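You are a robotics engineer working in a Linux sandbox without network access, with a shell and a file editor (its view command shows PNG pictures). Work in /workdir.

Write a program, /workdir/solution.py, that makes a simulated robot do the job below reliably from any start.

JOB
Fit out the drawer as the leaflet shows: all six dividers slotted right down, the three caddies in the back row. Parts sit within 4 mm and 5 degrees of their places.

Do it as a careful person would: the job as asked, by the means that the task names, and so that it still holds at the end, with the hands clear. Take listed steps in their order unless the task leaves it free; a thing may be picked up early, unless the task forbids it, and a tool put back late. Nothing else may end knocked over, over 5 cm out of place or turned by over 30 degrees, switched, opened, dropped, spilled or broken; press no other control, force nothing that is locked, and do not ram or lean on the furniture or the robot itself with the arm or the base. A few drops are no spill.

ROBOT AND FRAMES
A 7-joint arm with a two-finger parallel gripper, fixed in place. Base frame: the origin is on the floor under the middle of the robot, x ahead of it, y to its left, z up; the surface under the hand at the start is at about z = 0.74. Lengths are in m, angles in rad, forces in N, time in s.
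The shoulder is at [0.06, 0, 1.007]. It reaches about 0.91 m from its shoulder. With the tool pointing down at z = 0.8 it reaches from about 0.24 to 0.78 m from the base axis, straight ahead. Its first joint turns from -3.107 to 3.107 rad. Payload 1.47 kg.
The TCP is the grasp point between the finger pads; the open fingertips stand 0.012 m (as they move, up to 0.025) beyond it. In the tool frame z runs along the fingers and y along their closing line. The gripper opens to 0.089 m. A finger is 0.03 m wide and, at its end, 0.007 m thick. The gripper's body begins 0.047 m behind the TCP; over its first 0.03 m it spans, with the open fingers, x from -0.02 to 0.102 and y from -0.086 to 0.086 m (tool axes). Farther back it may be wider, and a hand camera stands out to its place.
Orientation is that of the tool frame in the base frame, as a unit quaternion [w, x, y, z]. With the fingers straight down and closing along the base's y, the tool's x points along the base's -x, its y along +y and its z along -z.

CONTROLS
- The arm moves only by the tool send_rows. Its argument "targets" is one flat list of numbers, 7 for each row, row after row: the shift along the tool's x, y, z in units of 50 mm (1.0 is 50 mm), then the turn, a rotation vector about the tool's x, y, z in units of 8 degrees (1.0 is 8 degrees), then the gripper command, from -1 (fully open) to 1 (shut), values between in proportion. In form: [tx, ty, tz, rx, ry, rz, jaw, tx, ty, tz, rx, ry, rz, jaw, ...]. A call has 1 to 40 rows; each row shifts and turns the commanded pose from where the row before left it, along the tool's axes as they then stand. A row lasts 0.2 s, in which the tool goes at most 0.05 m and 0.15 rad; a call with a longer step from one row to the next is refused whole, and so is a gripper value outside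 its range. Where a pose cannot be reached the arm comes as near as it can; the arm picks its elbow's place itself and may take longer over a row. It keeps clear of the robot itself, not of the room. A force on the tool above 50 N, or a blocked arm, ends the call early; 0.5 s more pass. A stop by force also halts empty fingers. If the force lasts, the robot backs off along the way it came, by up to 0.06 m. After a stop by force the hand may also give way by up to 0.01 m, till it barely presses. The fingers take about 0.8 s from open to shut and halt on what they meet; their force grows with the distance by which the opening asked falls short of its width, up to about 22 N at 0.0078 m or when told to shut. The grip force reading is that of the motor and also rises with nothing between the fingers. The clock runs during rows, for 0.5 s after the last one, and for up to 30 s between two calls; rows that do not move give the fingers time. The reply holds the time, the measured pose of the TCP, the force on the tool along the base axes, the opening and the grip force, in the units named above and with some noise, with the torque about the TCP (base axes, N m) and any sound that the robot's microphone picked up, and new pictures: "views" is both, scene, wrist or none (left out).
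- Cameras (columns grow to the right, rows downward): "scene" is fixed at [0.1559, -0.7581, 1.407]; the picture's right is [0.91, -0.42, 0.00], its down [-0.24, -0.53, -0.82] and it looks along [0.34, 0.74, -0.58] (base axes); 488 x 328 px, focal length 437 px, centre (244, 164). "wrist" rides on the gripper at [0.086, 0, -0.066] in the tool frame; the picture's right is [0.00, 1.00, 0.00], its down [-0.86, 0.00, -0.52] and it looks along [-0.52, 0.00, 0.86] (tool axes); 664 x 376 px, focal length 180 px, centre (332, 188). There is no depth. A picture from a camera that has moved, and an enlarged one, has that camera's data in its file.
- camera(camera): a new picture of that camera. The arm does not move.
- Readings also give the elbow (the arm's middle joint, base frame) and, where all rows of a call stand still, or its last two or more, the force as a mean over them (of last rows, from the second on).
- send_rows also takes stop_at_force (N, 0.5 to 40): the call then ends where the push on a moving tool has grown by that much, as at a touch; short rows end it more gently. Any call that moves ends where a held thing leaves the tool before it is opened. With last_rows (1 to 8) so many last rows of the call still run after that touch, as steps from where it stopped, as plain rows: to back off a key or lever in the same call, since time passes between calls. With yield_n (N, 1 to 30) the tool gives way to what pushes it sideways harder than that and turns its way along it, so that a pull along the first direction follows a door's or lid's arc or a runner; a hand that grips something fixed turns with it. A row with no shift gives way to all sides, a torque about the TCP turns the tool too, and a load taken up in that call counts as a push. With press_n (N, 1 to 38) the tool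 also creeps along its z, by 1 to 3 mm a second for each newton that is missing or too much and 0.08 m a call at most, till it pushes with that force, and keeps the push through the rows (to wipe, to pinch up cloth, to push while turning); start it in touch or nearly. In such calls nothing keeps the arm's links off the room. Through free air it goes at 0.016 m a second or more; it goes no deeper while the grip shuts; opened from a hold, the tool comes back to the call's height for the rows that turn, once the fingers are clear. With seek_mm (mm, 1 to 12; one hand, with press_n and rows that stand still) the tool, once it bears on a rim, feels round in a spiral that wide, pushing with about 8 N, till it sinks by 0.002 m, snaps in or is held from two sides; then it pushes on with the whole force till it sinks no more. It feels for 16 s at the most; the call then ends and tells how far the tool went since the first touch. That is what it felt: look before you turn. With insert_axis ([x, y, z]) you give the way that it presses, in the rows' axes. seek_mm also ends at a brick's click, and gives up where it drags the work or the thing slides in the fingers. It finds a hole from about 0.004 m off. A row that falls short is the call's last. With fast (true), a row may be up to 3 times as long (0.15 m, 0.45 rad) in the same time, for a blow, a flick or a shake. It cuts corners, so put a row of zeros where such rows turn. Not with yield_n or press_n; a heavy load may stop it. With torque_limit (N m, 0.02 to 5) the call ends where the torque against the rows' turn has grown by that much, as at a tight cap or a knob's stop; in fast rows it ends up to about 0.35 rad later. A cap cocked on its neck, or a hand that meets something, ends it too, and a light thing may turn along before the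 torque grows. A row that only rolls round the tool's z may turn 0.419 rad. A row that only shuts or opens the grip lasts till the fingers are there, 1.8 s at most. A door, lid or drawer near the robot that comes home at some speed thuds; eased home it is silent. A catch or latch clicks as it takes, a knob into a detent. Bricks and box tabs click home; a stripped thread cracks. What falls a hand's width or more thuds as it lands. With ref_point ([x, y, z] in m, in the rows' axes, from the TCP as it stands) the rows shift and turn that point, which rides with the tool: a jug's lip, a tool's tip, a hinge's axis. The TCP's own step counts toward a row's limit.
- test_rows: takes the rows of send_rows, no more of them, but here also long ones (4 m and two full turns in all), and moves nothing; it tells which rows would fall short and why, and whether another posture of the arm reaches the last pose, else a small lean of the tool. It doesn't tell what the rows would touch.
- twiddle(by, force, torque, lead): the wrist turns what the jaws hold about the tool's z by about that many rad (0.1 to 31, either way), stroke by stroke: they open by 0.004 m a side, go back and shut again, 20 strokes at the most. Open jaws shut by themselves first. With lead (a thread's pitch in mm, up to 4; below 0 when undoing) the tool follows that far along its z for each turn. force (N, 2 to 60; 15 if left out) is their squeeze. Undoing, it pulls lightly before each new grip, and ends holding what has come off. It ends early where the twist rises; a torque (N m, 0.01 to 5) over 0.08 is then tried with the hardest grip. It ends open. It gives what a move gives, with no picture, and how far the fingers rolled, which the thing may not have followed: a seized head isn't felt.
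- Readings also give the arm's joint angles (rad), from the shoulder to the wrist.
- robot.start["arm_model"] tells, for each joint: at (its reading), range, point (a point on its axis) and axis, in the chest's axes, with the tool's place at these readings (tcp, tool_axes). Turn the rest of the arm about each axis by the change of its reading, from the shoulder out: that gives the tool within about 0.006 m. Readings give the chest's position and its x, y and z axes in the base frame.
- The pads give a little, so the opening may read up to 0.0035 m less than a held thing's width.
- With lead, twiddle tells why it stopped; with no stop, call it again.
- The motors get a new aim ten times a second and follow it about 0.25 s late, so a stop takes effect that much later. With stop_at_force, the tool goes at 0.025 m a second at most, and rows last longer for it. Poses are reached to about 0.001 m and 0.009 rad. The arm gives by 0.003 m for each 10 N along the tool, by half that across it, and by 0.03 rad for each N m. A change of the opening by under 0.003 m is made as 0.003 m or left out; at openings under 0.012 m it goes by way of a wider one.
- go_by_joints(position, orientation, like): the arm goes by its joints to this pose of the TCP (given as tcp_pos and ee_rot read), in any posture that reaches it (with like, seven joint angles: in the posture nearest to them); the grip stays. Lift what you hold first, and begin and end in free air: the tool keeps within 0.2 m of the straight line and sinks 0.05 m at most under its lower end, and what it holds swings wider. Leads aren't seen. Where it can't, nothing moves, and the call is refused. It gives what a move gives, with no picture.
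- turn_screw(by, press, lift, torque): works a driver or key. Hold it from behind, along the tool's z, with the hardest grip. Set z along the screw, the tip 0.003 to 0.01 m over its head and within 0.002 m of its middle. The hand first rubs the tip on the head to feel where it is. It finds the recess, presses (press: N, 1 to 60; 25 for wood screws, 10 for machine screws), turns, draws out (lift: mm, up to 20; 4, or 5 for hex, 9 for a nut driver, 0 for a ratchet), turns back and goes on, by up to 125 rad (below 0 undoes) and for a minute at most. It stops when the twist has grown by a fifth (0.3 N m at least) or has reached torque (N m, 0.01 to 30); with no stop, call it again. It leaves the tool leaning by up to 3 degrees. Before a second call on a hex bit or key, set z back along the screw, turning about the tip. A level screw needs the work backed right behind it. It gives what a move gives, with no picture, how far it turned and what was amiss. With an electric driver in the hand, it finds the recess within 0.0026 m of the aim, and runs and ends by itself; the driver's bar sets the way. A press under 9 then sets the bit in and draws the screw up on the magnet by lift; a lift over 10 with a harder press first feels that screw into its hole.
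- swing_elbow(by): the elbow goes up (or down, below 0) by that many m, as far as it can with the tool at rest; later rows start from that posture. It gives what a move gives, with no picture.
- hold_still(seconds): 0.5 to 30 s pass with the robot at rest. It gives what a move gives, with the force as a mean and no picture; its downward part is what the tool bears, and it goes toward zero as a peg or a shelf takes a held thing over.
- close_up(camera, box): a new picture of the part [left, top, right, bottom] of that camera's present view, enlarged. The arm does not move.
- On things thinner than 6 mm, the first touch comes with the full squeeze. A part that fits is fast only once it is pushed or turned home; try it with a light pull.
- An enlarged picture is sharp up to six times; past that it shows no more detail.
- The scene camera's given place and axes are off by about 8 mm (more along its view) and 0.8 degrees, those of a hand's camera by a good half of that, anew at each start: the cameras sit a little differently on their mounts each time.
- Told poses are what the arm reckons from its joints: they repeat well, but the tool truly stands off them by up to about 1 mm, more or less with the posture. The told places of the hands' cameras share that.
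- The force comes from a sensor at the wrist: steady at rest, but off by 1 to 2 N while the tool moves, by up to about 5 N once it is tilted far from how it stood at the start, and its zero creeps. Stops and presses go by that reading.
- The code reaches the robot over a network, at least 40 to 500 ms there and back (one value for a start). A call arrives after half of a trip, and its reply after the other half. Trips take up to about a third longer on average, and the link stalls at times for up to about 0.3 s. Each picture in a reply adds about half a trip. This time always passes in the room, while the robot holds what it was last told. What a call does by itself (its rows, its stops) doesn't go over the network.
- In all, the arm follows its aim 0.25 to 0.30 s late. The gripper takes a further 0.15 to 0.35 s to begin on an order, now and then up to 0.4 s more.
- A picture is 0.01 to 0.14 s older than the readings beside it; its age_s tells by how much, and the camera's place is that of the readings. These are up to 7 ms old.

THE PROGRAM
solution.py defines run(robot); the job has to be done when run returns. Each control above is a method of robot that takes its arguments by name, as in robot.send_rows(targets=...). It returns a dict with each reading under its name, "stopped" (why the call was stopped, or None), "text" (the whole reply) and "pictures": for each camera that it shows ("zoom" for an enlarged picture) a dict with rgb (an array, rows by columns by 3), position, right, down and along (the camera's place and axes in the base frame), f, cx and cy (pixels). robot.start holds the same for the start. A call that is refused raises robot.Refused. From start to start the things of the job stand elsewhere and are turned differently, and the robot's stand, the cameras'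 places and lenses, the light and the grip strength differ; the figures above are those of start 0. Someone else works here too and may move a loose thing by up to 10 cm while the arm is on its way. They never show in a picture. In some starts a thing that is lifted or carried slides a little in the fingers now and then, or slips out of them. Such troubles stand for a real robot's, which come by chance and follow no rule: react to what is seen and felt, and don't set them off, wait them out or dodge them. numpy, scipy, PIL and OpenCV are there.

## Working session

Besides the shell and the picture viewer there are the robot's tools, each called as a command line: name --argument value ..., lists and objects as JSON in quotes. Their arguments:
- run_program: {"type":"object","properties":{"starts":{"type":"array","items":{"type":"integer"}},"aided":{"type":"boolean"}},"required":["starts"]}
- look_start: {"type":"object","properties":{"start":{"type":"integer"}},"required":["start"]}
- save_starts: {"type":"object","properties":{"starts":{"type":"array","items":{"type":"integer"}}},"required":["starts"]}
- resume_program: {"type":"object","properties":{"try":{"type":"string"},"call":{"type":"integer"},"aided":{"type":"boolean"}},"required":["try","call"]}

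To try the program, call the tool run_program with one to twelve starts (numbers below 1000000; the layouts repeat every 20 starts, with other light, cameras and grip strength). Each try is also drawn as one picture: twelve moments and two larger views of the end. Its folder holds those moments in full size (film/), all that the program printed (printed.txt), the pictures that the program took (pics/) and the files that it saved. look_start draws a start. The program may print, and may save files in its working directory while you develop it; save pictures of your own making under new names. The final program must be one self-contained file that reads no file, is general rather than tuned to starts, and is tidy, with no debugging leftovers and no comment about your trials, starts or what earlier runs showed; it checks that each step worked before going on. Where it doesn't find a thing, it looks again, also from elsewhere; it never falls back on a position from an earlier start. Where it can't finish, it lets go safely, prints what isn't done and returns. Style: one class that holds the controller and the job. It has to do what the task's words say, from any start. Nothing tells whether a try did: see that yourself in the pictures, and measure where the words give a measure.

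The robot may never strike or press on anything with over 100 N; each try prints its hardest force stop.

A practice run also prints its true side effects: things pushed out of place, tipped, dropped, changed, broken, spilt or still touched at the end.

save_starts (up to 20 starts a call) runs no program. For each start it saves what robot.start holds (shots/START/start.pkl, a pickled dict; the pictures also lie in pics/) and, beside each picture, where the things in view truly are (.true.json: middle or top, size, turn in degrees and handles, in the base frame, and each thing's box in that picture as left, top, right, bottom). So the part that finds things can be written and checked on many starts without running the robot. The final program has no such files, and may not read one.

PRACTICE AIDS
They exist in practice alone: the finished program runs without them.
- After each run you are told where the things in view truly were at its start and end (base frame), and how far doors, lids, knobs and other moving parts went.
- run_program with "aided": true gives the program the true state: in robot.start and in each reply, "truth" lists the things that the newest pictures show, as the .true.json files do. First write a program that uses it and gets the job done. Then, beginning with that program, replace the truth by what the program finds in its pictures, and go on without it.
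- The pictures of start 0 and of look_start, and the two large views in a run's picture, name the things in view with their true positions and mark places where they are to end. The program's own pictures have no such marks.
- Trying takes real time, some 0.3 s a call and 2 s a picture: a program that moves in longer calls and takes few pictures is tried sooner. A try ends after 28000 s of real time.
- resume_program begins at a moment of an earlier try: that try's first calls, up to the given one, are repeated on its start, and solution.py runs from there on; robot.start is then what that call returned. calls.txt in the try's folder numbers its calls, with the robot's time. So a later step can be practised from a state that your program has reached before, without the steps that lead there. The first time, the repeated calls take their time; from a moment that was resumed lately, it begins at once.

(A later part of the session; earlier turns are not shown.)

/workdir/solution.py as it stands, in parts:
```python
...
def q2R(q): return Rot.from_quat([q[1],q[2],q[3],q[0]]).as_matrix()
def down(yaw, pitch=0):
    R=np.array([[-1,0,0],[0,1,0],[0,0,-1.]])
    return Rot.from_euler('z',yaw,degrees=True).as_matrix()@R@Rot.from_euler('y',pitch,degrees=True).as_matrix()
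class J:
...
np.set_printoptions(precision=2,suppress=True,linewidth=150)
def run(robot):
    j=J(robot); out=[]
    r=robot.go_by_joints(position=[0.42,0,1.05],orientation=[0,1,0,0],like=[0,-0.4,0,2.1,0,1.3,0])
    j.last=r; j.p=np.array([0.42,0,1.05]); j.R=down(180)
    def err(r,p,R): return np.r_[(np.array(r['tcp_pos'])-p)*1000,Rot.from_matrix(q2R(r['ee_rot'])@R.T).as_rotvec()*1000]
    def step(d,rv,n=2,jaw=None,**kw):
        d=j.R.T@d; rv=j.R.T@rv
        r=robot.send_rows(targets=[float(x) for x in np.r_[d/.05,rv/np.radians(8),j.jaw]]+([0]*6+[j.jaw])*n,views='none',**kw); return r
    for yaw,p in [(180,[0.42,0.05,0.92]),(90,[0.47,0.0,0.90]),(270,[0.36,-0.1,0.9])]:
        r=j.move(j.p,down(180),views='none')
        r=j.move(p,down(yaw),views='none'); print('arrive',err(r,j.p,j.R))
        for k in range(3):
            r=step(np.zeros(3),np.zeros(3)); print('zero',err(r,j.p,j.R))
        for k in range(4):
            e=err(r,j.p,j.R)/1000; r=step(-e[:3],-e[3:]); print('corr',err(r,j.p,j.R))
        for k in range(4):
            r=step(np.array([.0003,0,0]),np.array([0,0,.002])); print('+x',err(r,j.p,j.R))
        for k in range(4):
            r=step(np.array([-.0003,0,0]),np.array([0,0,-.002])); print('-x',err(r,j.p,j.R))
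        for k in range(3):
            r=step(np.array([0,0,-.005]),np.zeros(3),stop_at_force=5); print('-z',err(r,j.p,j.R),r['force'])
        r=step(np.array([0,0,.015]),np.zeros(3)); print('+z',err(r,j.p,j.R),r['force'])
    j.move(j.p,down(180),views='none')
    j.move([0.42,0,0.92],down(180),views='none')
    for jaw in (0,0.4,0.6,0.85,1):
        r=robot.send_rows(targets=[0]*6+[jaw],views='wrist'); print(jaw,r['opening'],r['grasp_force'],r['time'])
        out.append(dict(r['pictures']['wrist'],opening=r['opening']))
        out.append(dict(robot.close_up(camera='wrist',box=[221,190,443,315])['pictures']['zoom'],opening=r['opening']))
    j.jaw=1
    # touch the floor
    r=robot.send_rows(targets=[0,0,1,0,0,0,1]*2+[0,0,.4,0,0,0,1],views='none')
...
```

```bash
cd /workdir && head -100 runs/005_start5/printed.txt | cut -c1-200; python3 - <<'E'
import pickle,cv2,numpy as np
S=pickle.load(open('runs/005_start5/fingers.pkl','rb'))
I=[p['rgb'][:,:,::-1] for p in S]
cv2.imwrite('v/o.png',np.vstack([np.hstack(I[r*2:r*2+2]) for r in (0,2,3,4)]))
E
```

```text
want [0.42 0.   1.05] got [0.4201, 0.0005, 1.05] [-0.002, 1.0, 0.002, 0.0] [0.0, -0.403, -0.002, 2.197, 0.003, 1.349, -0.005] None
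want [0.42 0.05 0.92] got [0.4196, 0.0501, 0.9206] [-0.002, 1.0, 0.002, -0.001] [0.047, -0.302, 0.086, 2.489, 0.037, 0.955, 0.105] None
arrive [-0.4  0.1  0.6  4.   2.   4. ]
zero [-0.5  0.1 -0.5  4.   2.   4. ]
zero [-0.5  0.1 -0.4  4.  -0.   4. ]
zero [-0.5  0.1 -0.4  4.  -0.   4. ]
corr [ 0.6  0.5  0.8 -6.  -2.  -6. ]
corr [ 0.  -0.8 -0.3  4.  -0.   4. ]
corr [-0.1  0.  -0.3 -6.  -2.  -6. ]
corr [ 0.  -0.1 -0.2  4.  -0.   4. ]
+x [-0.1 -0.1 -0.2  4.  -0.   4. ]
+x [0.7 0.1 0.7 4.  2.  4. ]
+x [ 0.7  0.1  0.8  4.   2.  12. ]
+x [ 0.7  0.1  0.8  4.  -0.  12. ]
-x [ 0.7  0.1  0.8  4.   2.  12. ]
-x [ 0.7  0.1  0.8  4.  -0.  12. ]
-x [ 0.7  0.1  0.8  4.  -0.   4. ]
-x [-0.2 -0.3  0.7  4.   2.   4. ]
-z [-0.2 -0.4 -4.3  4.  -0.   4. ] [0.2, 0.5, 0.1]
-z [-0.3  0.  -9.8  4.   2.   4. ] [0.5, 0.4, 0.3]
-z [ -0.5   0.8 -15.1   4.    2.    4. ] [0.4, 0.2, 0.4]
+z [-0.2  0.1  0.7  4.  -0.   4. ] [0.0, 0.5, 0.2]
want [0.42 0.05 0.92] got [0.4197, 0.0501, 0.9206] [-0.002, 1.0, 0.002, -0.001] [0.047, -0.302, 0.084, 2.489, 0.035, 0.955, 0.105] None
want [0.47 0.   0.9 ] got [0.4707, 0.0002, 0.9001] [-0.001, 0.71, -0.705, -0.003] [-0.168, -0.106, 0.164, 2.361, 0.03, 0.89, 1.539] None
arrive [0.7  0.2  0.1  5.65 2.83 7.07]
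zero [0.6  0.2  0.1  5.65 2.83 7.07]
zero [0.6  0.2  0.1  5.65 2.83 7.07]
zero [0.6  0.2  0.1  5.65 2.83 7.07]
corr [-0.5   0.1   0.2  -1.41  1.41 -1.41]
corr [-0.5   0.1   0.2  -1.41  1.41 -1.41]
corr [ 0.7   0.4   0.2  -1.41  1.41 -1.41]
corr [-0.4  -0.7  -0.2   1.41 -7.07 -2.83]
+x [-0.3  -0.6  -0.1   1.41 -7.07 -2.83]
+x [ 0.6  -0.6  -0.1   1.41 -7.07  7.07]
+x [ 0.6  -0.6   0.    1.41 -7.07  7.07]
+x [ 0.6  -0.6   0.    1.41 -7.07  7.07]
-x [ 0.6  -0.6   0.    1.41 -7.07  7.07]
-x [ 0.6  -0.6   0.    1.41 -7.07  7.07]
-x [ 0.6  -0.6   0.    1.41 -7.07  7.07]
-x [-0.5  -0.6   0.   -0.   -5.66  5.66]
-z [-0.2  -0.8  -5.2  -0.   -5.66 -2.83] [0.2, 0.1, 0.5]
-z [  0.1   -0.9  -10.6   -0.    -5.66  -2.83] [0.3, 0.5, 0.4]
-z [  0.1    0.3  -15.8   -0.    -2.83  -2.83] [0.2, 0.3, 0.5]
+z [ 0.2  -1.   -0.4  -0.   -5.66 -2.83] [0.3, 0.4, 0.0]
want [0.47 0.   0.9 ] got [0.4702, -0.0006, 0.8996] [-0.003, 1.0, 0.0, 0.0] [-0.075, -0.108, 0.072, 2.367, 0.016, 0.883, -0.014] None
want [ 0.36 -0.1   0.9 ] got [0.3598, -0.0998, 0.899] [0.0, 0.707, 0.708, 0.004] [-0.021, -0.464, -0.302, 2.672, -0.159, 0.92, -1.77] None
arrive [-0.2   0.2  -1.    5.65 -5.65  1.41]
zero [-0.1   0.2  -1.    5.65 -5.65  1.41]
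zero [-0.1   0.2  -1.    5.65 -5.65  1.41]
zero [-0.1   0.2  -1.    5.65 -5.65  1.41]
corr [ 0.5  -0.8   0.2  -4.24  1.41  1.41]
corr [ 0.1   0.2   0.   -4.24  1.41  1.41]
corr [ 0.2   0.1   0.    2.83  2.83 -7.07]
corr [-1.2  -0.3   0.2   7.07 -4.24  2.83]
+x [-1.2  -0.3   0.2   7.07 -4.24  2.83]
+x [-0.1   0.    0.3   7.07 -4.24  2.83]
+x [-0.1   0.    0.3   7.07 -4.24 11.32]
+x [-0.1   0.    0.3   7.07 -4.24 11.32]
-x [-0.1   0.    0.3   7.07 -4.24 11.32]
-x [-0.1   0.    0.3   7.07 -4.24 11.32]
-x [-0.1   0.    0.3   7.07 -4.24 11.32]
-x [-1.   -0.1   0.1   7.07 -4.24  2.83]
-z [-0.8  -0.2  -4.9   7.07 -4.24  2.83] [0.7, 0.4, -0.1]
-z [ -0.5   -0.3  -10.2    7.07  -4.24   2.83] [0.3, 0.3, 0.3]
-z [ -0.4   -0.2  -14.9    7.07  -4.24   2.83] [0.7, 0.1, 0.5]
+z [-1.2  -0.3   0.3   4.24 -1.41  1.41] [0.2, 0.6, 0.2]
want [ 0.36 -0.1   0.9 ] got [0.359, -0.0999, 0.8999] [0.0, 1.0, 0.0, 0.002] [-0.295, -0.45, -0.026, 2.677, -0.014, 0.911, -0.312] None
want [0.42 0.   0.92] got [0.4185, 0.0003, 0.92] [0.001, 1.0, 0.001, 0.002] [-0.168, -0.325, 0.162, 2.508, 0.061, 0.951, -0.051] None
0 0.0448 0.1 105.6
0.4 0.0269 0.0 107.6
0.6 0.0179 0.1 109.4
0.85 0.0061 0.0 111.1
1 0.0 16.1 112.9
time: 118.0
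tcp_pos: [0.4193, 0.0006, 0.7794]
ee_rot: [0.0, 1.0, 0.0, 0.002]
force: [0.3, -0.3, 1.0]
wrist_torque: [0.04, 0.08, 0.0]
opening: 0.0
grasp_force: 14.1
joint angles: [-0.175, 0.03, 0.175, 2.653, -0.014, 0.457, 0.01]
elbow: [0.1209, -0.0009, 1.2979]
joints allow a turn about the tool's z of: [2.967, -2.967]
chest position: [-0.0, -0.0002, 1.0071]
chest axes: [[1.0, 0.0, 0.0], [0.0, 1.0, 0.0], [0.0, 0.0, 1.0]]
stopped in row 13: the force on the tool changed by as much as was asked; the commanded pose now lies on the row's line, as far along as the tool got
time: 119.1
tcp_pos: [0.4194, 0.0006, 0.7794]
ee_rot: [0.0, 1.0, 0.001, 0.002]
force: [0.1, -0.3, 0.5]
mean force: [0.18, -0.31, 0.53]
wrist_torque: [0.04, 0.06, 0.01]
opening: 0.0
grasp_force: 14.2
joint angles: [-0.175, 0.03, 0.175, 2.653, -0.014, 0.457, 0.01]
elbow: [0.1209, -0.0009, 1.2979]
joints allow a turn about the tool's z of: [2.967, -2.967]
chest position: [-0.0, -0.0002, 1.0071]
chest axes: [[1.0, 0.0, 0.0], [0.0, 1.0, 0.0], [0.0, 0.0, 1.0]]
time: 120.1
```

View /workdir/v/o.png

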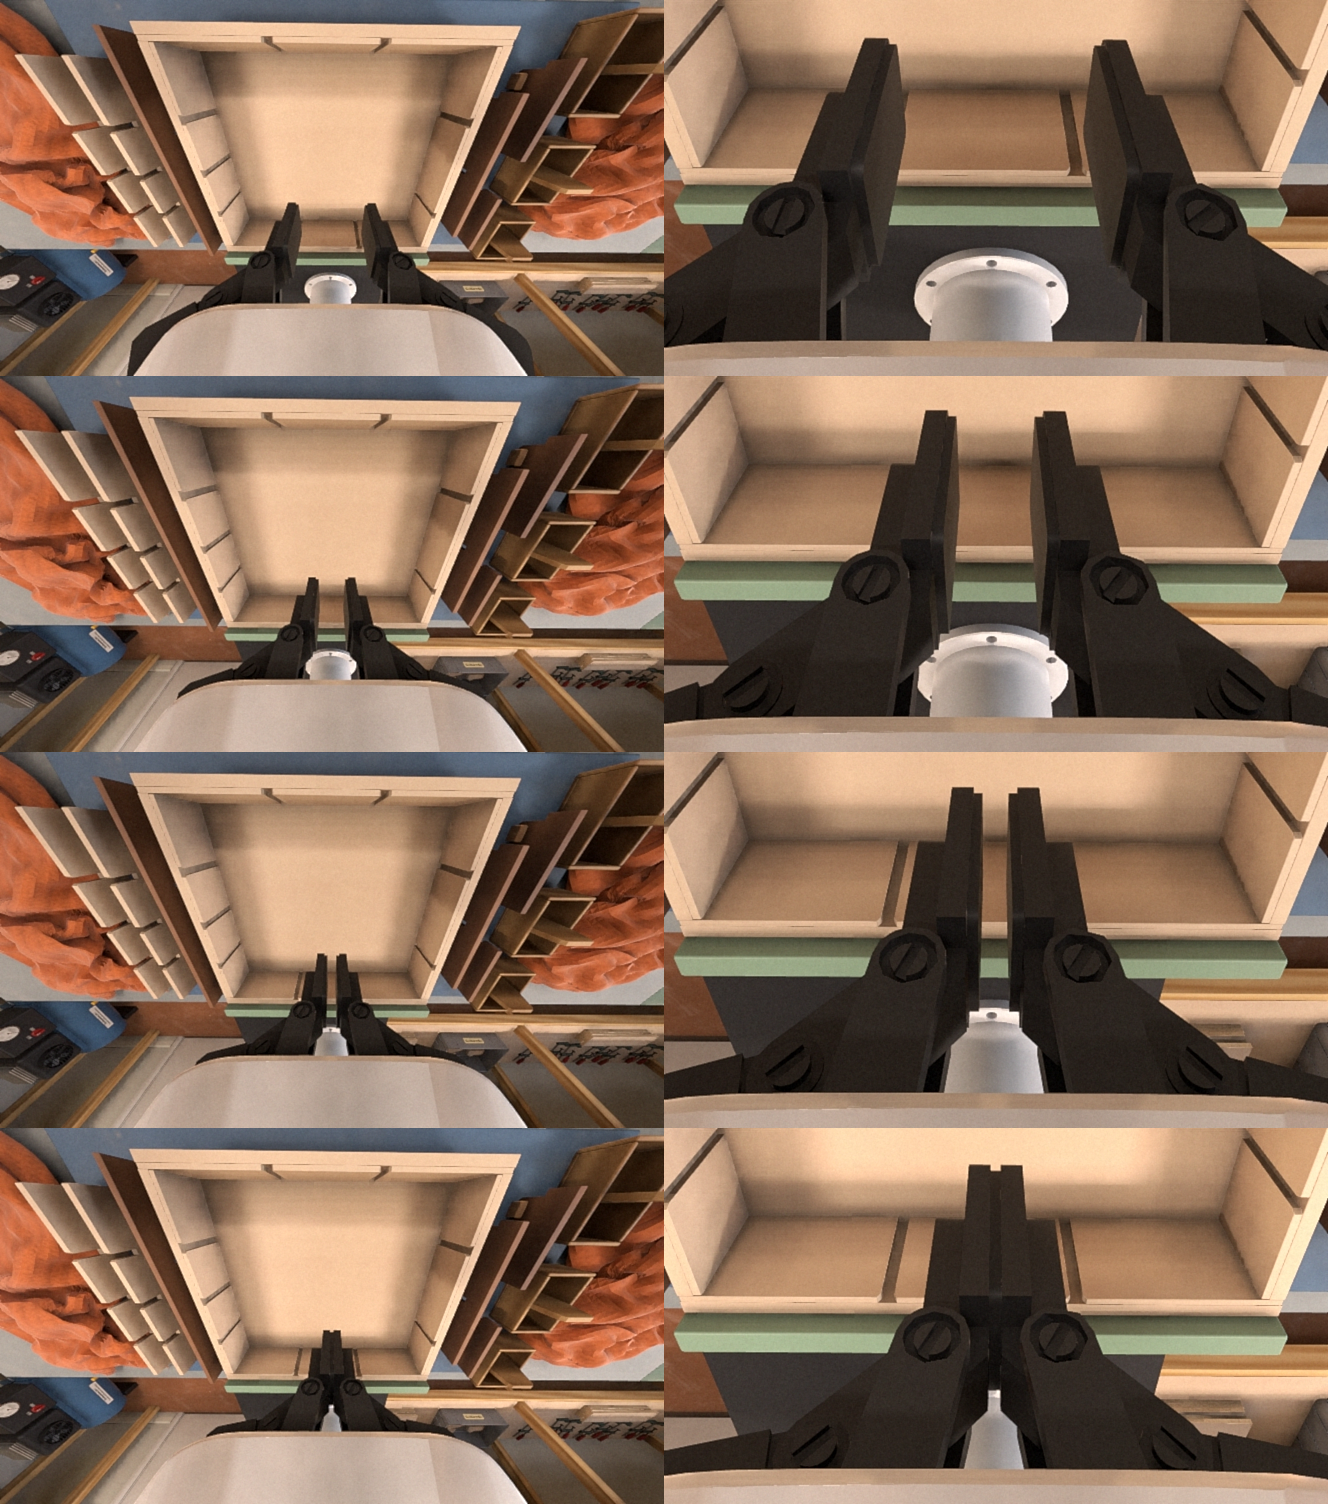

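```bash
cd /workdir && python3 - <<'E'
s=open('/workdir/solution.py').read()
s=s[:s.index('def run(robot)')]
s+='''
def run(robot):
    j=J(robot); out=[]
    def err(r,p,R): return np.r_[(np.array(r['tcp_pos'])-p)*1000,Rot.from_matrix(q2R(r['ee_rot'])@R.T).as_rotvec()*1000]
    for k in range(4):
        R=down(210+k*.15); q=Rot.from_matrix(R).as_quat(); p=np.array([0.42+k*.0003,0,0.95])
        r=robot.go_by_joints(position=list(p),orientation=[q[3],*q[:3]],like=[0,-0.4,0,2.1,0,1.3,0]); print('gbj',err(r,p,R))
    j.last=r; j.p=p; j.R=R
    c=np.zeros(6)
    def step(d,rv,n=1,tag='',**kw):
        c[:]+=np.r_[d,rv]*1000
        d=j.R.T@d; rv=j.R.T@rv
        r=robot.send_rows(targets=[float(x) for x in np.r_[d/.05,rv/np.radians(8),j.jaw]]+([0]*6+[j.jaw])*n,views='none',**kw)
        print(tag,c,err(r,j.p,j.R),r['joint angles']); return r
    Z=np.zeros(3)
    step(Z,Z)
    for sg in (1,-1):
        for k in range(16): step(np.array([.0002*sg,0,0]),Z,tag='x')
    for sg in (1,-1):
        for k in range(14): step(Z,np.array([0,0,.0015*sg]),tag='rz')
    for k in range(6): step(np.array([.0003,0,0]),np.array([0,0,.002]),tag='yield',yield_n=10)
    for k in range(6): step(np.array([-.0003,0,0]),np.array([0,0,-.002]),tag='stop',stop_at_force=10)
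'''
open('/workdir/solution.py','w').write(s)
E
```

```text
(no output)
```

run_program --starts '[5]' --aided true

```text
start 5: the program ran to its end; ended at 92 s after 77 calls; force stops 0; side effects: none; picture: runs/006_start5/film.png
truly, at the start (base frame, m): long divider middle [0.4, 0.272, 0.777], turned 0.0 degrees; long divider middle [0.4, 0.232, 0.777], turned 0.0 degrees; full-width divider middle [0.4, 0.192, 0.777], turned 0.0 degrees; middle divider middle [0.4, -0.185, 0.777], turned 0.0 degrees; short divider middle [0.325, -0.22, 0.777], turned 0.0 degrees; short divider middle [0.475, -0.22, 0.777], turned 0.0 degrees; oak caddy middle [0.284, -0.279, 0.788], turned 0.0 degrees; oak caddy middle [0.4, -0.279, 0.788], turned 0.0 degrees; oak caddy middle [0.516, -0.279, 0.788], turned 0.0 degrees; grooved drawer middle [0.394, 0.005, 0.788], turned -90.0 degrees; parts board middle [0.4, -0.01, 0.751], turned -90.0 degrees; drawer leaflet middle [0.735, -0.089, 0.873], turned -87.0 degrees
truly, at the end (base frame, m): long divider middle [0.4, 0.272, 0.777], turned 0.0 degrees; long divider middle [0.4, 0.232, 0.777], turned 0.0 degrees; full-width divider middle [0.4, 0.192, 0.777], turned 0.0 degrees; middle divider middle [0.4, -0.185, 0.777], turned 0.0 degrees; short divider middle [0.325, -0.22, 0.777], turned 0.0 degrees; short divider middle [0.475, -0.22, 0.777], turned 0.0 degrees; oak caddy middle [0.284, -0.279, 0.788], turned 0.0 degrees; oak caddy middle [0.4, -0.279, 0.788], turned 0.0 degrees; oak caddy middle [0.516, -0.279, 0.788], turned 0.0 degrees; grooved drawer middle [0.394, 0.005, 0.788], turned -90.0 degrees; parts board middle [0.4, -0.01, 0.751], turned -90.0 degrees; drawer leaflet middle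 [0.735, -0.089, 0.873], turned -87.0 degrees
93 -0.53 11.4 ] [0.361, -0.372, -0.333, 2.44, -0.138, 1.058, -0.424]
rz [ 0.   0.   0.   0.   0.  10.5] [-0.1   0.1   0.5  -1.93 -0.53 11.4 ] [0.361, -0.372, -0.333, 2.44, -0.138, 1.058, -0.424]
rz [0. 0. 0. 0. 0. 9.] [-0.1   0.1   0.5  -1.93 -0.53 11.4 ] [0.361, -0.372, -0.333, 2.44, -0.138, 1.058, -0.424]
rz [0.  0.  0.  0.  0.  7.5] [-0.1   0.1   0.5  -1.93 -0.53 11.4 ] [0.361, -0.372, -0.333, 2.44, -0.138, 1.058, -0.424]
rz [0. 0. 0. 0. 0. 6.] [-0.1   0.1   0.5  -1.93 -0.53 11.4 ] [0.361, -0.372, -0.333, 2.44, -0.138, 1.058, -0.424]
rz [0.  0.  0.  0.  0.  4.5] [-0.1   0.1   0.5  -1.93 -0.52  2.63] [0.361, -0.372, -0.332, 2.44, -0.138, 1.056, -0.417]
rz [0. 0. 0. 0. 0. 3.] [-0.1   0.1   0.5  -1.93 -0.52  2.63] [0.361, -0.372, -0.332, 2.44, -0.138, 1.056, -0.417]
rz [0.  0.  0.  0.  0.  1.5] [-0.1   0.1   0.5  -1.93 -0.52  2.63] [0.361, -0.372, -0.332, 2.44, -0.138, 1.056, -0.417]
rz [0. 0. 0. 0. 0. 0.] [-0.1   0.1   0.5  -1.93 -0.52  2.63] [0.361, -0.372, -0.332, 2.44, -0.138, 1.056, -0.417]
yield [0.3 0.  0.  0.  0.  2. ] [-0.1   0.1   0.5  -1.93 -0.52  2.63] [0.361, -0.372, -0.332, 2.44, -0.138, 1.056, -0.417]
yield [0.6 0.  0.  0.  0.  4. ] [ 0.9   0.5   0.4  -1.93 -0.52  2.63] [0.361, -0.368, -0.332, 2.438, -0.136, 1.056, -0.417]
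yield [0.9 0.  0.  0.  0.  6. ] [ 0.8   0.5   0.4  -1.93 -0.52  2.63] [0.361, -0.368, -0.332, 2.438, -0.136, 1.056, -0.417]
yield [1.2 0.  0.  0.  0.  8. ] [ 1.   -0.5   0.3  -1.93 -0.52  2.63] [0.36, -0.367, -0.333, 2.436, -0.136, 1.056, -0.419]
yield [ 1.5  0.   0.   0.   0.  10. ] [ 1.9  -0.    0.2  -1.93 -0.53 11.4 ] [0.363, -0.363, -0.335, 2.433, -0.136, 1.056, -0.428]
yield [ 1.8  0.   0.   0.   0.  12. ] [ 1.9  -0.    0.2  -1.93 -0.53 11.4 ] [0.363, -0.363, -0.335, 2.433, -0.136, 1.056, -0.428]
stop [ 1.5  0.   0.   0.   0.  10. ] [ 1.9  -0.    0.2  -1.93 -0.53 11.4 ] [0.363, -0.363, -0.335, 2.433, -0.136, 1.056, -0.428]
stop [1.2 0.  0.  0.  0.  8. ] [ 1.9  -0.    0.2  -1.93 -0.53 11.4 ] [0.363, -0.363, -0.335, 2.433, -0.136, 1.056, -0.428]
stop [0.9 0.  0.  0.  0.  6. ] [ 0.5  -0.4   0.2  -1.93 -0.52  2.63] [0.36, -0.368, -0.333, 2.438, -0.138, 1.056, -0.419]
stop [0.6 0.  0.  0.  0.  4. ] [ 0.6  -0.4   0.3  -1.93 -0.52  2.63] [0.36, -0.368, -0.333, 2.436, -0.138, 1.056, -0.419]
stop [0.3 0.  0.  0.  0.  2. ] [ 0.4   0.6   0.2  -1.93 -0.52  2.63] [0.361, -0.368, -0.332, 2.438, -0.136, 1.056, -0.417]
stop [0. 0. 0. 0. 0. 0.] [-0.6   0.1   0.3  -1.93 -0.52  2.63] [0.36, -0.372, -0.332, 2.442, -0.138, 1.056, -0.417]
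```

```bash
cd /workdir; cat runs/006_start5/printed.txt
```

```text
gbj [-0.5   0.2   0.1  -1.93 -0.52  0.31]
gbj [-0.6   0.2   0.3  -1.93 -0.52 -0.38]
gbj [ 0.1   0.2   0.3  -1.93 -0.52 -2.99]
gbj [-0.3   0.1   0.2  -1.93 -0.52  2.63]
 [0. 0. 0. 0. 0. 0.] [-0.3   0.1   0.3  -1.93 -0.52  2.63] [0.361, -0.372, -0.333, 2.44, -0.138, 1.058, -0.415]
x [0.2 0.  0.  0.  0.  0. ] [-0.3   0.1   0.3  -1.93 -0.52  2.63] [0.361, -0.372, -0.333, 2.44, -0.138, 1.058, -0.415]
x [0.4 0.  0.  0.  0.  0. ] [-0.3   0.1   0.3  -1.93 -0.52  2.63] [0.361, -0.372, -0.333, 2.44, -0.138, 1.058, -0.415]
x [0.6 0.  0.  0.  0.  0. ] [ 0.7   0.5   0.4  -1.4  -2.45  2.63] [0.363, -0.368, -0.333, 2.436, -0.138, 1.056, -0.417]
x [0.8 0.  0.  0.  0.  0. ] [ 0.6   0.5   0.4  -1.93 -0.52  2.63] [0.363, -0.368, -0.333, 2.436, -0.138, 1.056, -0.415]
x [1. 0. 0. 0. 0. 0.] [ 0.6   0.5   0.4  -1.93 -0.52  2.63] [0.363, -0.368, -0.333, 2.436, -0.138, 1.056, -0.417]
x [1.2 0.  0.  0.  0.  0. ] [ 0.6   0.5   0.4  -1.93 -0.52  2.63] [0.363, -0.368, -0.333, 2.436, -0.138, 1.056, -0.415]
x [1.4 0.  0.  0.  0.  0. ] [ 2.   -0.1   0.5  -1.4  -2.45  2.63] [0.363, -0.363, -0.335, 2.433, -0.136, 1.056, -0.419]
x [1.6 0.  0.  0.  0.  0. ] [ 1.9  -0.    0.5  -1.93 -0.52  2.63] [0.363, -0.363, -0.335, 2.433, -0.136, 1.056, -0.419]
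x [1.8 0.  0.  0.  0.  0. ] [ 1.9  -0.    0.5  -1.93 -0.52  2.63] [0.363, -0.363, -0.335, 2.433, -0.136, 1.056, -0.419]
x [2. 0. 0. 0. 0. 0.] [ 1.9  -0.    0.5  -1.93 -0.52  2.63] [0.363, -0.363, -0.335, 2.433, -0.136, 1.056, -0.419]
x [2.2 0.  0.  0.  0.  0. ] [ 1.9  -0.    0.5  -1.93 -0.52  2.63] [0.363, -0.363, -0.335, 2.433, -0.136, 1.056, -0.419]
x [2.4 0.  0.  0.  0.  0. ] [ 3.1   0.3   0.3  -1.93 -0.52  2.63] [0.363, -0.36, -0.335, 2.429, -0.134, 1.054, -0.419]
x [2.6 0.  0.  0.  0.  0. ] [ 3.    0.3   0.3  -1.93 -0.52  2.63] [0.363, -0.36, -0.335, 2.431, -0.134, 1.054, -0.419]
x [2.8 0.  0.  0.  0.  0. ] [ 3.    0.3   0.3  -1.93 -0.52  2.63] [0.363, -0.36, -0.335, 2.431, -0.134, 1.054, -0.419]
x [3. 0. 0. 0. 0. 0.] [ 3.    0.3   0.3  -1.93 -0.52  2.63] [0.363, -0.36, -0.335, 2.431, -0.134, 1.054, -0.419]
x [3.2 0.  0.  0.  0.  0. ] [ 3.    0.2   0.3  -1.93 -0.52  2.63] [0.363, -0.36, -0.335, 2.431, -0.134, 1.054, -0.419]
x [3. 0. 0. 0. 0. 0.] [ 3.    0.2   0.3  -1.93 -0.52  2.63] [0.363, -0.36, -0.335, 2.431, -0.134, 1.054, -0.419]
x [2.8 0.  0.  0.  0.  0. ] [ 3.    0.2   0.3  -1.93 -0.52  2.63] [0.363, -0.36, -0.335, 2.431, -0.134, 1.054, -0.419]
x [2.6 0.  0.  0.  0.  0. ] [ 3.    0.2   0.3  -1.93 -0.52  2.63] [0.363, -0.36, -0.335, 2.431, -0.134, 1.054, -0.419]
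x [2.4 0.  0.  0.  0.  0. ] [ 3.    0.3   0.3  -1.93 -0.52  2.63] [0.363, -0.36, -0.335, 2.431, -0.134, 1.054, -0.419]
x [2.2 0.  0.  0.  0.  0. ] [ 3.    0.2   0.3  -1.93 -0.52  2.63] [0.363, -0.36, -0.335, 2.431, -0.134, 1.054, -0.419]
x [2. 0. 0. 0. 0. 0.] [ 2.1  -0.3   0.4  -1.93 -0.52  2.63] [0.361, -0.363, -0.335, 2.433, -0.136, 1.056, -0.419]
x [1.8 0.  0.  0.  0.  0. ] [ 2.1  -0.2   0.5  -1.93 -0.52  2.63] [0.363, -0.363, -0.335, 2.433, -0.136, 1.056, -0.419]
x [1.6 0.  0.  0.  0.  0. ] [ 2.1  -0.2   0.5  -1.93 -0.52  2.63] [0.363, -0.363, -0.335, 2.433, -0.136, 1.056, -0.419]
x [1.4 0.  0.  0.  0.  0. ] [ 2.1  -0.3   0.5  -1.93 -0.52  2.63] [0.363, -0.363, -0.335, 2.433, -0.136, 1.056, -0.419]
x [1.2 0.  0.  0.  0.  0. ] [ 2.1  -0.3   0.5  -1.93 -0.52  2.63] [0.363, -0.363, -0.335, 2.433, -0.136, 1.056, -0.419]
x [1. 0. 0. 0. 0. 0.] [ 1.1  -0.6   0.3  -1.93 -0.52  2.63] [0.361, -0.368, -0.335, 2.436, -0.138, 1.056, -0.419]
x [0.8 0.  0.  0.  0.  0. ] [ 1.2  -0.5   0.3  -1.93 -0.52  2.63] [0.361, -0.367, -0.335, 2.436, -0.138, 1.056, -0.419]
x [0.6 0.  0.  0.  0.  0. ] [ 1.2  -0.5   0.4  -1.93 -0.52  2.63] [0.361, -0.367, -0.335, 2.436, -0.138, 1.056, -0.419]
x [0.4 0.  0.  0.  0.  0. ] [ 0.6   0.7   0.2  -1.93 -0.52  2.63] [0.361, -0.368, -0.332, 2.438, -0.138, 1.056, -0.417]
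x [0.2 0.  0.  0.  0.  0. ] [-0.2   0.1   0.5  -1.93 -0.52  2.63] [0.361, -0.372, -0.332, 2.44, -0.138, 1.058, -0.415]
x [0. 0. 0. 0. 0. 0.] [-0.1   0.1   0.5  -1.93 -0.52  2.63] [0.361, -0.372, -0.332, 2.44, -0.138, 1.058, -0.415]
rz [0.  0.  0.  0.  0.  1.5] [-0.1   0.1   0.5  -1.93 -0.52  2.63] [0.361, -0.372, -0.332, 2.44, -0.138, 1.058, -0.415]
rz [0. 0. 0. 0. 0. 3.] [-0.1   0.1   0.5  -1.93 -0.52  2.63] [0.361, -0.372, -0.332, 2.44, -0.138, 1.058, -0.415]
rz [0.  0.  0.  0.  0.  4.5] [-0.1   0.1   0.5  -1.93 -0.52  2.63] [0.361, -0.372, -0.332, 2.44, -0.138, 1.058, -0.415]
rz [0. 0. 0. 0. 0. 6.] [-0.1   0.1   0.5  -1.93 -0.52  2.63] [0.361, -0.372, -0.332, 2.44, -0.138, 1.058, -0.415]
rz [0.  0.  0.  0.  0.  7.5] [-0.1   0.1   0.5  -1.93 -0.52  2.63] [0.361, -0.372, -0.332, 2.44, -0.138, 1.058, -0.415]
rz [0. 0. 0. 0. 0. 9.] [-0.1   0.1   0.5  -1.93 -0.53 11.4 ] [0.363, -0.372, -0.333, 2.44, -0.138, 1.058, -0.424]
rz [ 0.   0.   0.   0.   0.  10.5] [-0.1   0.1   0.5  -1.93 -0.53 11.4 ] [0.363, -0.372, -0.333, 2.44, -0.138, 1.058, -0.424]
rz [ 0.  0.  0.  0.  0. 12.] [-0.1   0.1   0.5  -1.93 -0.53 11.4 ] [0.363, -0.372, -0.333, 2.44, -0.138, 1.058, -0.424]
rz [ 0.   0.   0.   0.   0.  13.5] [-0.1   0.1   0.5  -1.93 -0.53 11.4 ] [0.363, -0.372, -0.333, 2.44, -0.138, 1.058, -0.424]
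rz [ 0.  0.  0.  0.  0. 15.] [-0.1   0.1   0.5  -1.93 -0.53 11.4 ] [0.363, -0.372, -0.333, 2.44, -0.138, 1.058, -0.424]
rz [ 0.   0.   0.   0.   0.  16.5] [-0.1   0.1   0.5  -1.93 -0.53 19.65] [0.363, -0.372, -0.335, 2.44, -0.14, 1.058, -0.433]
rz [ 0.  0.  0.  0.  0. 18.] [-0.1   0.1   0.5  -1.93 -0.53 19.65] [0.363, -0.372, -0.335, 2.44, -0.14, 1.058, -0.433]
rz [ 0.   0.   0.   0.   0.  19.5] [-0.1   0.1   0.5  -1.93 -0.53 19.65] [0.363, -0.372, -0.335, 2.44, -0.14, 1.058, -0.433]
rz [ 0.  0.  0.  0.  0. 21.] [-0.1   0.1   0.5  -1.93 -0.53 19.65] [0.363, -0.372, -0.335, 2.44, -0.14, 1.058, -0.433]
rz [ 0.   0.   0.   0.   0.  19.5] [-0.1   0.1   0.5  -1.93 -0.53 19.65] [0.363, -0.372, -0.335, 2.44, -0.14, 1.058, -0.433]
rz [ 0.  0.  0.  0.  0. 18.] [-0.1   0.1   0.5  -1.93 -0.53 19.65] [0.363, -0.372, -0.335, 2.44, -0.14, 1.058, -0.433]
rz [ 0.   0.   0.   0.   0.  16.5] [-0.1   0.1   0.5  -1.93 -0.53 19.65] [0.363, -0.372, -0.335, 2.44, -0.14, 1.058, -0.433]
rz [ 0.  0.  0.  0.  0. 15.] [-0.1   0.1   0.5  -1.93 -0.53 19.65] [0.363, -0.372, -0.335, 2.44, -0.14, 1.058, -0.433]
rz [ 0.   0.   0.   0.   0.  13.5] [-0.1   0.1   0.5  -1.93 -0.53 11.4 ] [0.361, -0.372, -0.333, 2.44, -0.138, 1.058, -0.424]
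rz [ 0.  0.  0.  0.  0. 12.] [-0.1   0.1   0.5  -1.93 -0.53 11.4 ] [0.361, -0.372, -0.333, 2.44, -0.138, 1.058, -0.424]
rz [ 0.   0.   0.   0.   0.  10.5] [-0.1   0.1   0.5  -1.93 -0.53 11.4 ] [0.361, -0.372, -0.333, 2.44, -0.138, 1.058, -0.424]
rz [0. 0. 0. 0. 0. 9.] [-0.1   0.1   0.5  -1.93 -0.53 11.4 ] [0.361, -0.372, -0.333, 2.44, -0.138, 1.058, -0.424]
rz [0.  0.  0.  0.  0.  7.5] [-0.1   0.1   0.5  -1.93 -0.53 11.4 ] [0.361, -0.372, -0.333, 2.44, -0.138, 1.058, -0.424]
rz [0. 0. 0. 0. 0. 6.] [-0.1   0.1   0.5  -1.93 -0.53 11.4 ] [0.361, -0.372, -0.333, 2.44, -0.138, 1.058, -0.424]
rz [0.  0.  0.  0.  0.  4.5] [-0.1   0.1   0.5  -1.93 -0.52  2.63] [0.361, -0.372, -0.332, 2.44, -0.138, 1.056, -0.417]
rz [0. 0. 0. 0. 0. 3.] [-0.1   0.1   0.5  -1.93 -0.52  2.63] [0.361, -0.372, -0.332, 2.44, -0.138, 1.056, -0.417]
rz [0.  0.  0.  0.  0.  1.5] [-0.1   0.1   0.5  -1.93 -0.52  2.63] [0.361, -0.372, -0.332, 2.44, -0.138, 1.056, -0.417]
rz [0. 0. 0. 0. 0. 0.] [-0.1   0.1   0.5  -1.93 -0.52  2.63] [0.361, -0.372, -0.332, 2.44, -0.138, 1.056, -0.417]
yield [0.3 0.  0.  0.  0.  2. ] [-0.1   0.1   0.5  -1.93 -0.52  2.63] [0.361, -0.372, -0.332, 2.44, -0.138, 1.056, -0.417]
yield [0.6 0.  0.  0.  0.  4. ] [ 0.9   0.5   0.4  -1.93 -0.52  2.63] [0.361, -0.368, -0.332, 2.438, -0.136, 1.056, -0.417]
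yield [0.9 0.  0.  0.  0.  6. ] [ 0.8   0.5   0.4  -1.93 -0.52  2.63] [0.361, -0.368, -0.332, 2.438, -0.136, 1.056, -0.417]
yield [1.2 0.  0.  0.  0.  8. ] [ 1.   -0.5   0.3  -1.93 -0.52  2.63] [0.36, -0.367, -0.333, 2.436, -0.136, 1.056, -0.419]
yield [ 1.5  0.   0.   0.   0.  10. ] [ 1.9  -0.    0.2  -1.93 -0.53 11.4 ] [0.363, -0.363, -0.335, 2.433, -0.136, 1.056, -0.428]
yield [ 1.8  0.   0.   0.   0.  12. ] [ 1.9  -0.    0.2  -1.93 -0.53 11.4 ] [0.363, -0.363, -0.335, 2.433, -0.136, 1.056, -0.428]
stop [ 1.5  0.   0.   0.   0.  10. ] [ 1.9  -0.    0.2  -1.93 -0.53 11.4 ] [0.363, -0.363, -0.335, 2.433, -0.136, 1.056, -0.428]
stop [1.2 0.  0.  0.  0.  8. ] [ 1.9  -0.    0.2  -1.93 -0.53 11.4 ] [0.363, -0.363, -0.335, 2.433, -0.136, 1.056, -0.428]
stop [0.9 0.  0.  0.  0.  6. ] [ 0.5  -0.4   0.2  -1.93 -0.52  2.63] [0.36, -0.368, -0.333, 2.438, -0.138, 1.056, -0.419]
stop [0.6 0.  0.  0.  0.  4. ] [ 0.6  -0.4   0.3  -1.93 -0.52  2.63] [0.36, -0.368, -0.333, 2.436, -0.138, 1.056, -0.419]
stop [0.3 0.  0.  0.  0.  2. ] [ 0.4   0.6   0.2  -1.93 -0.52  2.63] [0.361, -0.368, -0.332, 2.438, -0.136, 1.056, -0.417]
stop [0. 0. 0. 0. 0. 0.] [-0.6   0.1   0.3  -1.93 -0.52  2.63] [0.36, -0.372, -0.332, 2.442, -0.138, 1.056, -0.417]
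```

```bash
cd /workdir && python3 - <<'E'
s=open('/workdir/solution.py').read()
s=s[:s.index('def run(robot)')]
s+='''
def run(robot):
    j=J(robot); out=[]
    R=down(180); q=Rot.from_matrix(R).as_quat(); p=np.array([0.42,0,0.95])
    r=robot.go_by_joints(position=list(p),orientation=[q[3],*q[:3]],like=[0,-0.4,0,2.1,0,1.3,0])
    def err(r): return np.r_[R.T@(np.array(r['tcp_pos'])-p)*1000,Rot.from_matrix(R.T@q2R(r['ee_rot'])).as_rotvec()*1000]
    C=[p.copy(),R.copy()]
    def row(c):
        P=p+R@c[:3]/1000; Q=R@Rot.from_rotvec(c[3:]/1000).as_matrix()
        o=[float(x) for x in np.r_[C[1].T@(P-C[0])/.05,Rot.from_matrix(C[1].T@Q).as_rotvec()/np.radians(8),-1]]
        C[:]=P,Q; return o
    for name,away in [('one',np.array([4,4,4,30,30,30.])),('big',np.array([12,12,12,80,80,80.])),('xz',np.array([4,0,0,0,0,30.]))]:
      for k in range(9):
        c=np.array([.2,.2,.2,2,2,2])*k
        r=robot.send_rows(targets=row(c-away)+row(c-away)+row(c)+row(c),views='none')
        print(name,c,err(r),err(r)-c)
'''
open('/workdir/solution.py','w').write(s)
E
```

```text
(no output)
```

run_program --starts '[5]' --aided true

```text
start 5: the program crashed; ended at 18 s after 11 calls; force stops 0; side effects: none; picture: runs/007_start5/film.png
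truly, at the start (base frame, m): long divider middle [0.4, 0.272, 0.777], turned 0.0 degrees; long divider middle [0.4, 0.232, 0.777], turned 0.0 degrees; full-width divider middle [0.4, 0.192, 0.777], turned 0.0 degrees; middle divider middle [0.4, -0.185, 0.777], turned 0.0 degrees; short divider middle [0.325, -0.22, 0.777], turned 0.0 degrees; short divider middle [0.475, -0.22, 0.777], turned 0.0 degrees; oak caddy middle [0.284, -0.279, 0.788], turned 0.0 degrees; oak caddy middle [0.4, -0.279, 0.788], turned 0.0 degrees; oak caddy middle [0.516, -0.279, 0.788], turned 0.0 degrees; grooved drawer middle [0.394, 0.005, 0.788], turned -90.0 degrees; parts board middle [0.4, -0.01, 0.751], turned -90.0 degrees; drawer leaflet middle [0.735, -0.089, 0.873], turned -87.0 degrees
truly, at the end (base frame, m): long divider middle [0.4, 0.272, 0.777], turned 0.0 degrees; long divider middle [0.4, 0.232, 0.777], turned 0.0 degrees; full-width divider middle [0.4, 0.192, 0.777], turned 0.0 degrees; middle divider middle [0.4, -0.185, 0.777], turned 0.0 degrees; short divider middle [0.325, -0.22, 0.777], turned 0.0 degrees; short divider middle [0.475, -0.22, 0.777], turned 0.0 degrees; oak caddy middle [0.284, -0.279, 0.788], turned 0.0 degrees; oak caddy middle [0.4, -0.279, 0.788], turned 0.0 degrees; oak caddy middle [0.516, -0.279, 0.788], turned 0.0 degrees; grooved drawer middle [0.394, 0.005, 0.788], turned -90.0 degrees; parts board middle [0.4, -0.01, 0.751], turned -90.0 degrees; drawer leaflet middle [0.735, -0.089, 0.873], turned -87.0 degrees
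one [0. 0. 0. 0. 0. 0.] [-0.3  0.1  0.2 -4.  -4.  -2. ] [-0.3  0.1  0.2 -4.  -4.  -2. ]
one [0.2 0.2 0.2 2.  2.  2. ] [-0.2  0.5  0.   0.   4.   4. ] [-0.4  0.3 -0.2 -2.   2.   2. ]
one [0.4 0.4 0.4 4.  4.  4. ] [0.3 0.8 0.7 4.  6.  2. ] [-0.1  0.4  0.3 -0.   2.  -2. ]
one [0.6 0.6 0.6 6.  6.  6. ] [0.4 0.7 0.4 4.  6.  6. ] [-0.2  0.1 -0.2 -2.  -0.  -0. ]
one [0.8 0.8 0.8 8.  8.  8. ] [ 0.8  0.5  0.3  6.  10.   8. ] [ 0.  -0.3 -0.5 -2.   2.  -0. ]
one [ 1.  1.  1. 10. 10. 10.] [0.6 1.6 1.1 8.  6.  8. ] [-0.4  0.6  0.1 -2.  -4.  -2. ]
one [ 1.2  1.2  1.2 12.  12.  12. ] [ 1.6  1.2  1.3 10.   8.  12. ] [ 0.4 -0.   0.1 -2.  -4.  -0. ]
one [ 1.4  1.4  1.4 14.  14.  14. ] [ 1.6  2.   1.2 12.  12.  14. ] [ 0.2  0.6 -0.2 -2.  -2.  -0. ]
one [ 1.6  1.6  1.6 16.  16.  16. ] [ 1.8  2.2  1.4 14.  14.  16. ] [ 0.2  0.6 -0.2 -2.  -2.  -0. ]
Traceback (most recent call last):
  File "solution.py", line 50, in run
    r=robot.send_rows(targets=row(c-away)+row(c-away)+row(c)+row(c),views='none')
Refused: row 1 steps farther than a row can; nothing moved
```

```bash
cd /workdir; cat runs/007_start5/printed.txt
```

```text
one [0. 0. 0. 0. 0. 0.] [-0.3  0.1  0.2 -4.  -4.  -2. ] [-0.3  0.1  0.2 -4.  -4.  -2. ]
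one [0.2 0.2 0.2 2.  2.  2. ] [-0.2  0.5  0.   0.   4.   4. ] [-0.4  0.3 -0.2 -2.   2.   2. ]
one [0.4 0.4 0.4 4.  4.  4. ] [0.3 0.8 0.7 4.  6.  2. ] [-0.1  0.4  0.3 -0.   2.  -2. ]
one [0.6 0.6 0.6 6.  6.  6. ] [0.4 0.7 0.4 4.  6.  6. ] [-0.2  0.1 -0.2 -2.  -0.  -0. ]
one [0.8 0.8 0.8 8.  8.  8. ] [ 0.8  0.5  0.3  6.  10.   8. ] [ 0.  -0.3 -0.5 -2.   2.  -0. ]
one [ 1.  1.  1. 10. 10. 10.] [0.6 1.6 1.1 8.  6.  8. ] [-0.4  0.6  0.1 -2.  -4.  -2. ]
one [ 1.2  1.2  1.2 12.  12.  12. ] [ 1.6  1.2  1.3 10.   8.  12. ] [ 0.4 -0.   0.1 -2.  -4.  -0. ]
one [ 1.4  1.4  1.4 14.  14.  14. ] [ 1.6  2.   1.2 12.  12.  14. ] [ 0.2  0.6 -0.2 -2.  -2.  -0. ]
one [ 1.6  1.6  1.6 16.  16.  16. ] [ 1.8  2.2  1.4 14.  14.  16. ] [ 0.2  0.6 -0.2 -2.  -2.  -0. ]
Traceback (most recent call last):
  File "solution.py", line 50, in run
    r=robot.send_rows(targets=row(c-away)+row(c-away)+row(c)+row(c),views='none')
Refused: row 1 steps farther than a row can; nothing moved
```

```bash
cd /workdir && python3 - <<'E'
s=open('/workdir/solution.py').read()
s=s[:s.index("    for name,away")]
s+='''    for name,away in [('big',np.array([10,10,10,70,70,70.])),('xyz',np.array([6,6,10,0,0,60.])),('z',np.array([0,0,10,0,0,0.]))]:
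      for k in range(9):
        c=np.array([.2,.2,.2,2,2,2])*k
        r=robot.send_rows(targets=row(c-away)+row(c-away)+row(c)+row(c),views='none')
        print(name,c,err(r),err(r)-c)
    for k in range(16):
        c[2]+=2.5
        r=robot.send_rows(targets=row(c),views='none',stop_at_force=3)
        print('down',c,err(r),err(r)-c,r['force'],r['time'],r['joint angles'])
'''
open('/workdir/solution.py','w').write(s)
E
```

```text
(no output)
```

run_program --starts '[5]' --aided true

```text
start 5: the program ran to its end; ended at 62 s after 44 calls; force stops 0; side effects: none; picture: runs/008_start5/film.png
truly, at the start (base frame, m): long divider middle [0.4, 0.272, 0.777], turned 0.0 degrees; long divider middle [0.4, 0.232, 0.777], turned 0.0 degrees; full-width divider middle [0.4, 0.192, 0.777], turned 0.0 degrees; middle divider middle [0.4, -0.185, 0.777], turned 0.0 degrees; short divider middle [0.325, -0.22, 0.777], turned 0.0 degrees; short divider middle [0.475, -0.22, 0.777], turned 0.0 degrees; oak caddy middle [0.284, -0.279, 0.788], turned 0.0 degrees; oak caddy middle [0.4, -0.279, 0.788], turned 0.0 degrees; oak caddy middle [0.516, -0.279, 0.788], turned 0.0 degrees; grooved drawer middle [0.394, 0.005, 0.788], turned -90.0 degrees; parts board middle [0.4, -0.01, 0.751], turned -90.0 degrees; drawer leaflet middle [0.735, -0.089, 0.873], turned -87.0 degrees
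truly, at the end (base frame, m): long divider middle [0.4, 0.272, 0.777], turned 0.0 degrees; long divider middle [0.4, 0.232, 0.777], turned 0.0 degrees; full-width divider middle [0.4, 0.192, 0.777], turned 0.0 degrees; middle divider middle [0.4, -0.185, 0.777], turned 0.0 degrees; short divider middle [0.325, -0.22, 0.777], turned 0.0 degrees; short divider middle [0.475, -0.22, 0.777], turned 0.0 degrees; oak caddy middle [0.284, -0.279, 0.788], turned 0.0 degrees; oak caddy middle [0.4, -0.279, 0.788], turned 0.0 degrees; oak caddy middle [0.516, -0.279, 0.788], turned 0.0 degrees; grooved drawer middle [0.394, 0.005, 0.788], turned -90.0 degrees; parts board middle [0.4, -0.01, 0.751], turned -90.0 degrees; drawer leaflet middle [0.735, -0.089, 0.873], turned -87.0 degrees; orange t-shirt middle [0.421, 0.428, 0.757], its own corners (two of the hem, then the upper outer ends) [[0.296, 0.386, 0.742], [0.256, 0.417, 0.742], [0.377, 0.5, 0.741], [0.349, 0.502, 0.741]], the middle of its top edge [0.533, 0.407, 0.742], 25% lying open
-0. ] [0.3, 0.6, 0.6] 48.6 [0.0, -0.349, -0.012, 2.466, 0.01, 1.012, -0.002]
down [ 1.6  1.6  9.1 16.  16.  16. ] [ 1.4  1.7  8.8 14.  14.  16. ] [-0.2  0.1 -0.3 -2.  -2.  -0. ] [0.6, 0.3, 0.5] 49.6 [0.0, -0.347, -0.012, 2.47, 0.012, 1.005, -0.002]
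down [ 1.6  1.6 11.6 16.  16.  16. ] [ 1.7  1.6 11.7 14.  14.  16. ] [ 0.1 -0.   0.1 -2.  -2.  -0. ] [0.5, 0.1, 0.6] 50.6 [0.0, -0.342, -0.012, 2.475, 0.012, 0.995, -0.002]
down [ 1.6  1.6 14.1 16.  16.  16. ] [ 1.7  1.7 13.8 14.  14.  16. ] [ 0.1  0.1 -0.3 -2.  -2.  -0. ] [0.2, 0.3, 0.1] 51.5 [0.0, -0.34, -0.012, 2.478, 0.012, 0.99, -0.002]
down [ 1.6  1.6 16.6 16.  16.  16. ] [ 2.1  1.5 17.  14.  14.  16. ] [ 0.5 -0.1  0.4 -2.  -2.  -0. ] [0.1, 0.6, 0.3] 52.5 [0.0, -0.335, -0.012, 2.484, 0.012, 0.977, -0.002]
down [ 1.6  1.6 19.1 16.  16.  16. ] [ 1.8  1.8 19.1 14.  14.  16. ] [ 0.2  0.2  0.  -2.  -2.  -0. ] [0.1, 0.3, 0.1] 53.5 [0.0, -0.332, -0.012, 2.489, 0.012, 0.97, -0.002]
down [ 1.6  1.6 21.6 16.  16.  16. ] [ 1.8  1.7 21.2 14.  14.  16. ] [ 0.2  0.1 -0.4 -2.  -2.  -0. ] [0.3, 0.1, 0.0] 54.5 [0.0, -0.33, -0.012, 2.492, 0.012, 0.965, -0.002]
down [ 1.6  1.6 24.1 16.  16.  16. ] [ 1.8  1.7 24.3 14.  14.  16. ] [ 0.2  0.1  0.2 -2.  -2.  -0. ] [0.3, 0.0, 0.6] 55.4 [0.0, -0.325, -0.012, 2.498, 0.012, 0.955, -0.002]
down [ 1.6  1.6 26.6 16.  16.  16. ] [ 2.1  1.4 26.7 14.  14.  16. ] [ 0.5 -0.2  0.1 -2.  -2.  -0. ] [0.3, 0.2, 0.5] 56.4 [0.0, -0.321, -0.012, 2.501, 0.012, 0.948, -0.002]
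down [ 1.6  1.6 29.1 16.  16.  16. ] [ 2.3  1.4 29.3 14.  14.  16. ] [ 0.7 -0.2  0.2 -2.  -2.  -0. ] [0.4, 0.0, 0.2] 57.3 [0.0, -0.316, -0.012, 2.506, 0.012, 0.937, -0.002]
down [ 1.6  1.6 31.6 16.  16.  16. ] [ 2.   1.6 31.4 14.  14.  16. ] [ 0.4 -0.  -0.2 -2.  -2.  -0. ] [0.2, 0.0, 0.5] 58.3 [0.0, -0.312, -0.012, 2.51, 0.012, 0.93, -0.002]
down [ 1.6  1.6 34.1 16.  16.  16. ] [ 2.   1.8 33.5 14.  14.  16. ] [ 0.4  0.2 -0.6 -2.  -2.  -0. ] [0.3, 0.2, 0.5] 59.3 [0.002, -0.311, -0.012, 2.513, 0.012, 0.925, -0.002]
down [ 1.6  1.6 36.6 16.  16.  16. ] [ 2.3  1.6 36.7 14.  14.  16. ] [ 0.7 -0.   0.1 -2.  -2.  -0. ] [0.5, 0.4, 0.6] 60.2 [0.002, -0.305, -0.012, 2.519, 0.012, 0.915, -0.002]
down [ 1.6  1.6 39.1 16.  16.  16. ] [ 2.2  1.7 38.7 14.  14.  16. ] [ 0.6  0.1 -0.4 -2.  -2.  -0. ] [0.4, 0.6, 0.5] 61.2 [0.002, -0.302, -0.012, 2.522, 0.012, 0.908, -0.002]
down [ 1.6  1.6 41.6 16.  16.  16. ] [ 2.   1.5 41.8 14.  14.  16. ] [ 0.4 -0.1  0.2 -2.  -2.  -0. ] [0.6, 0.5, 0.3] 62.2 [0.002, -0.297, -0.012, 2.527, 0.012, 0.897, -0.003]
```

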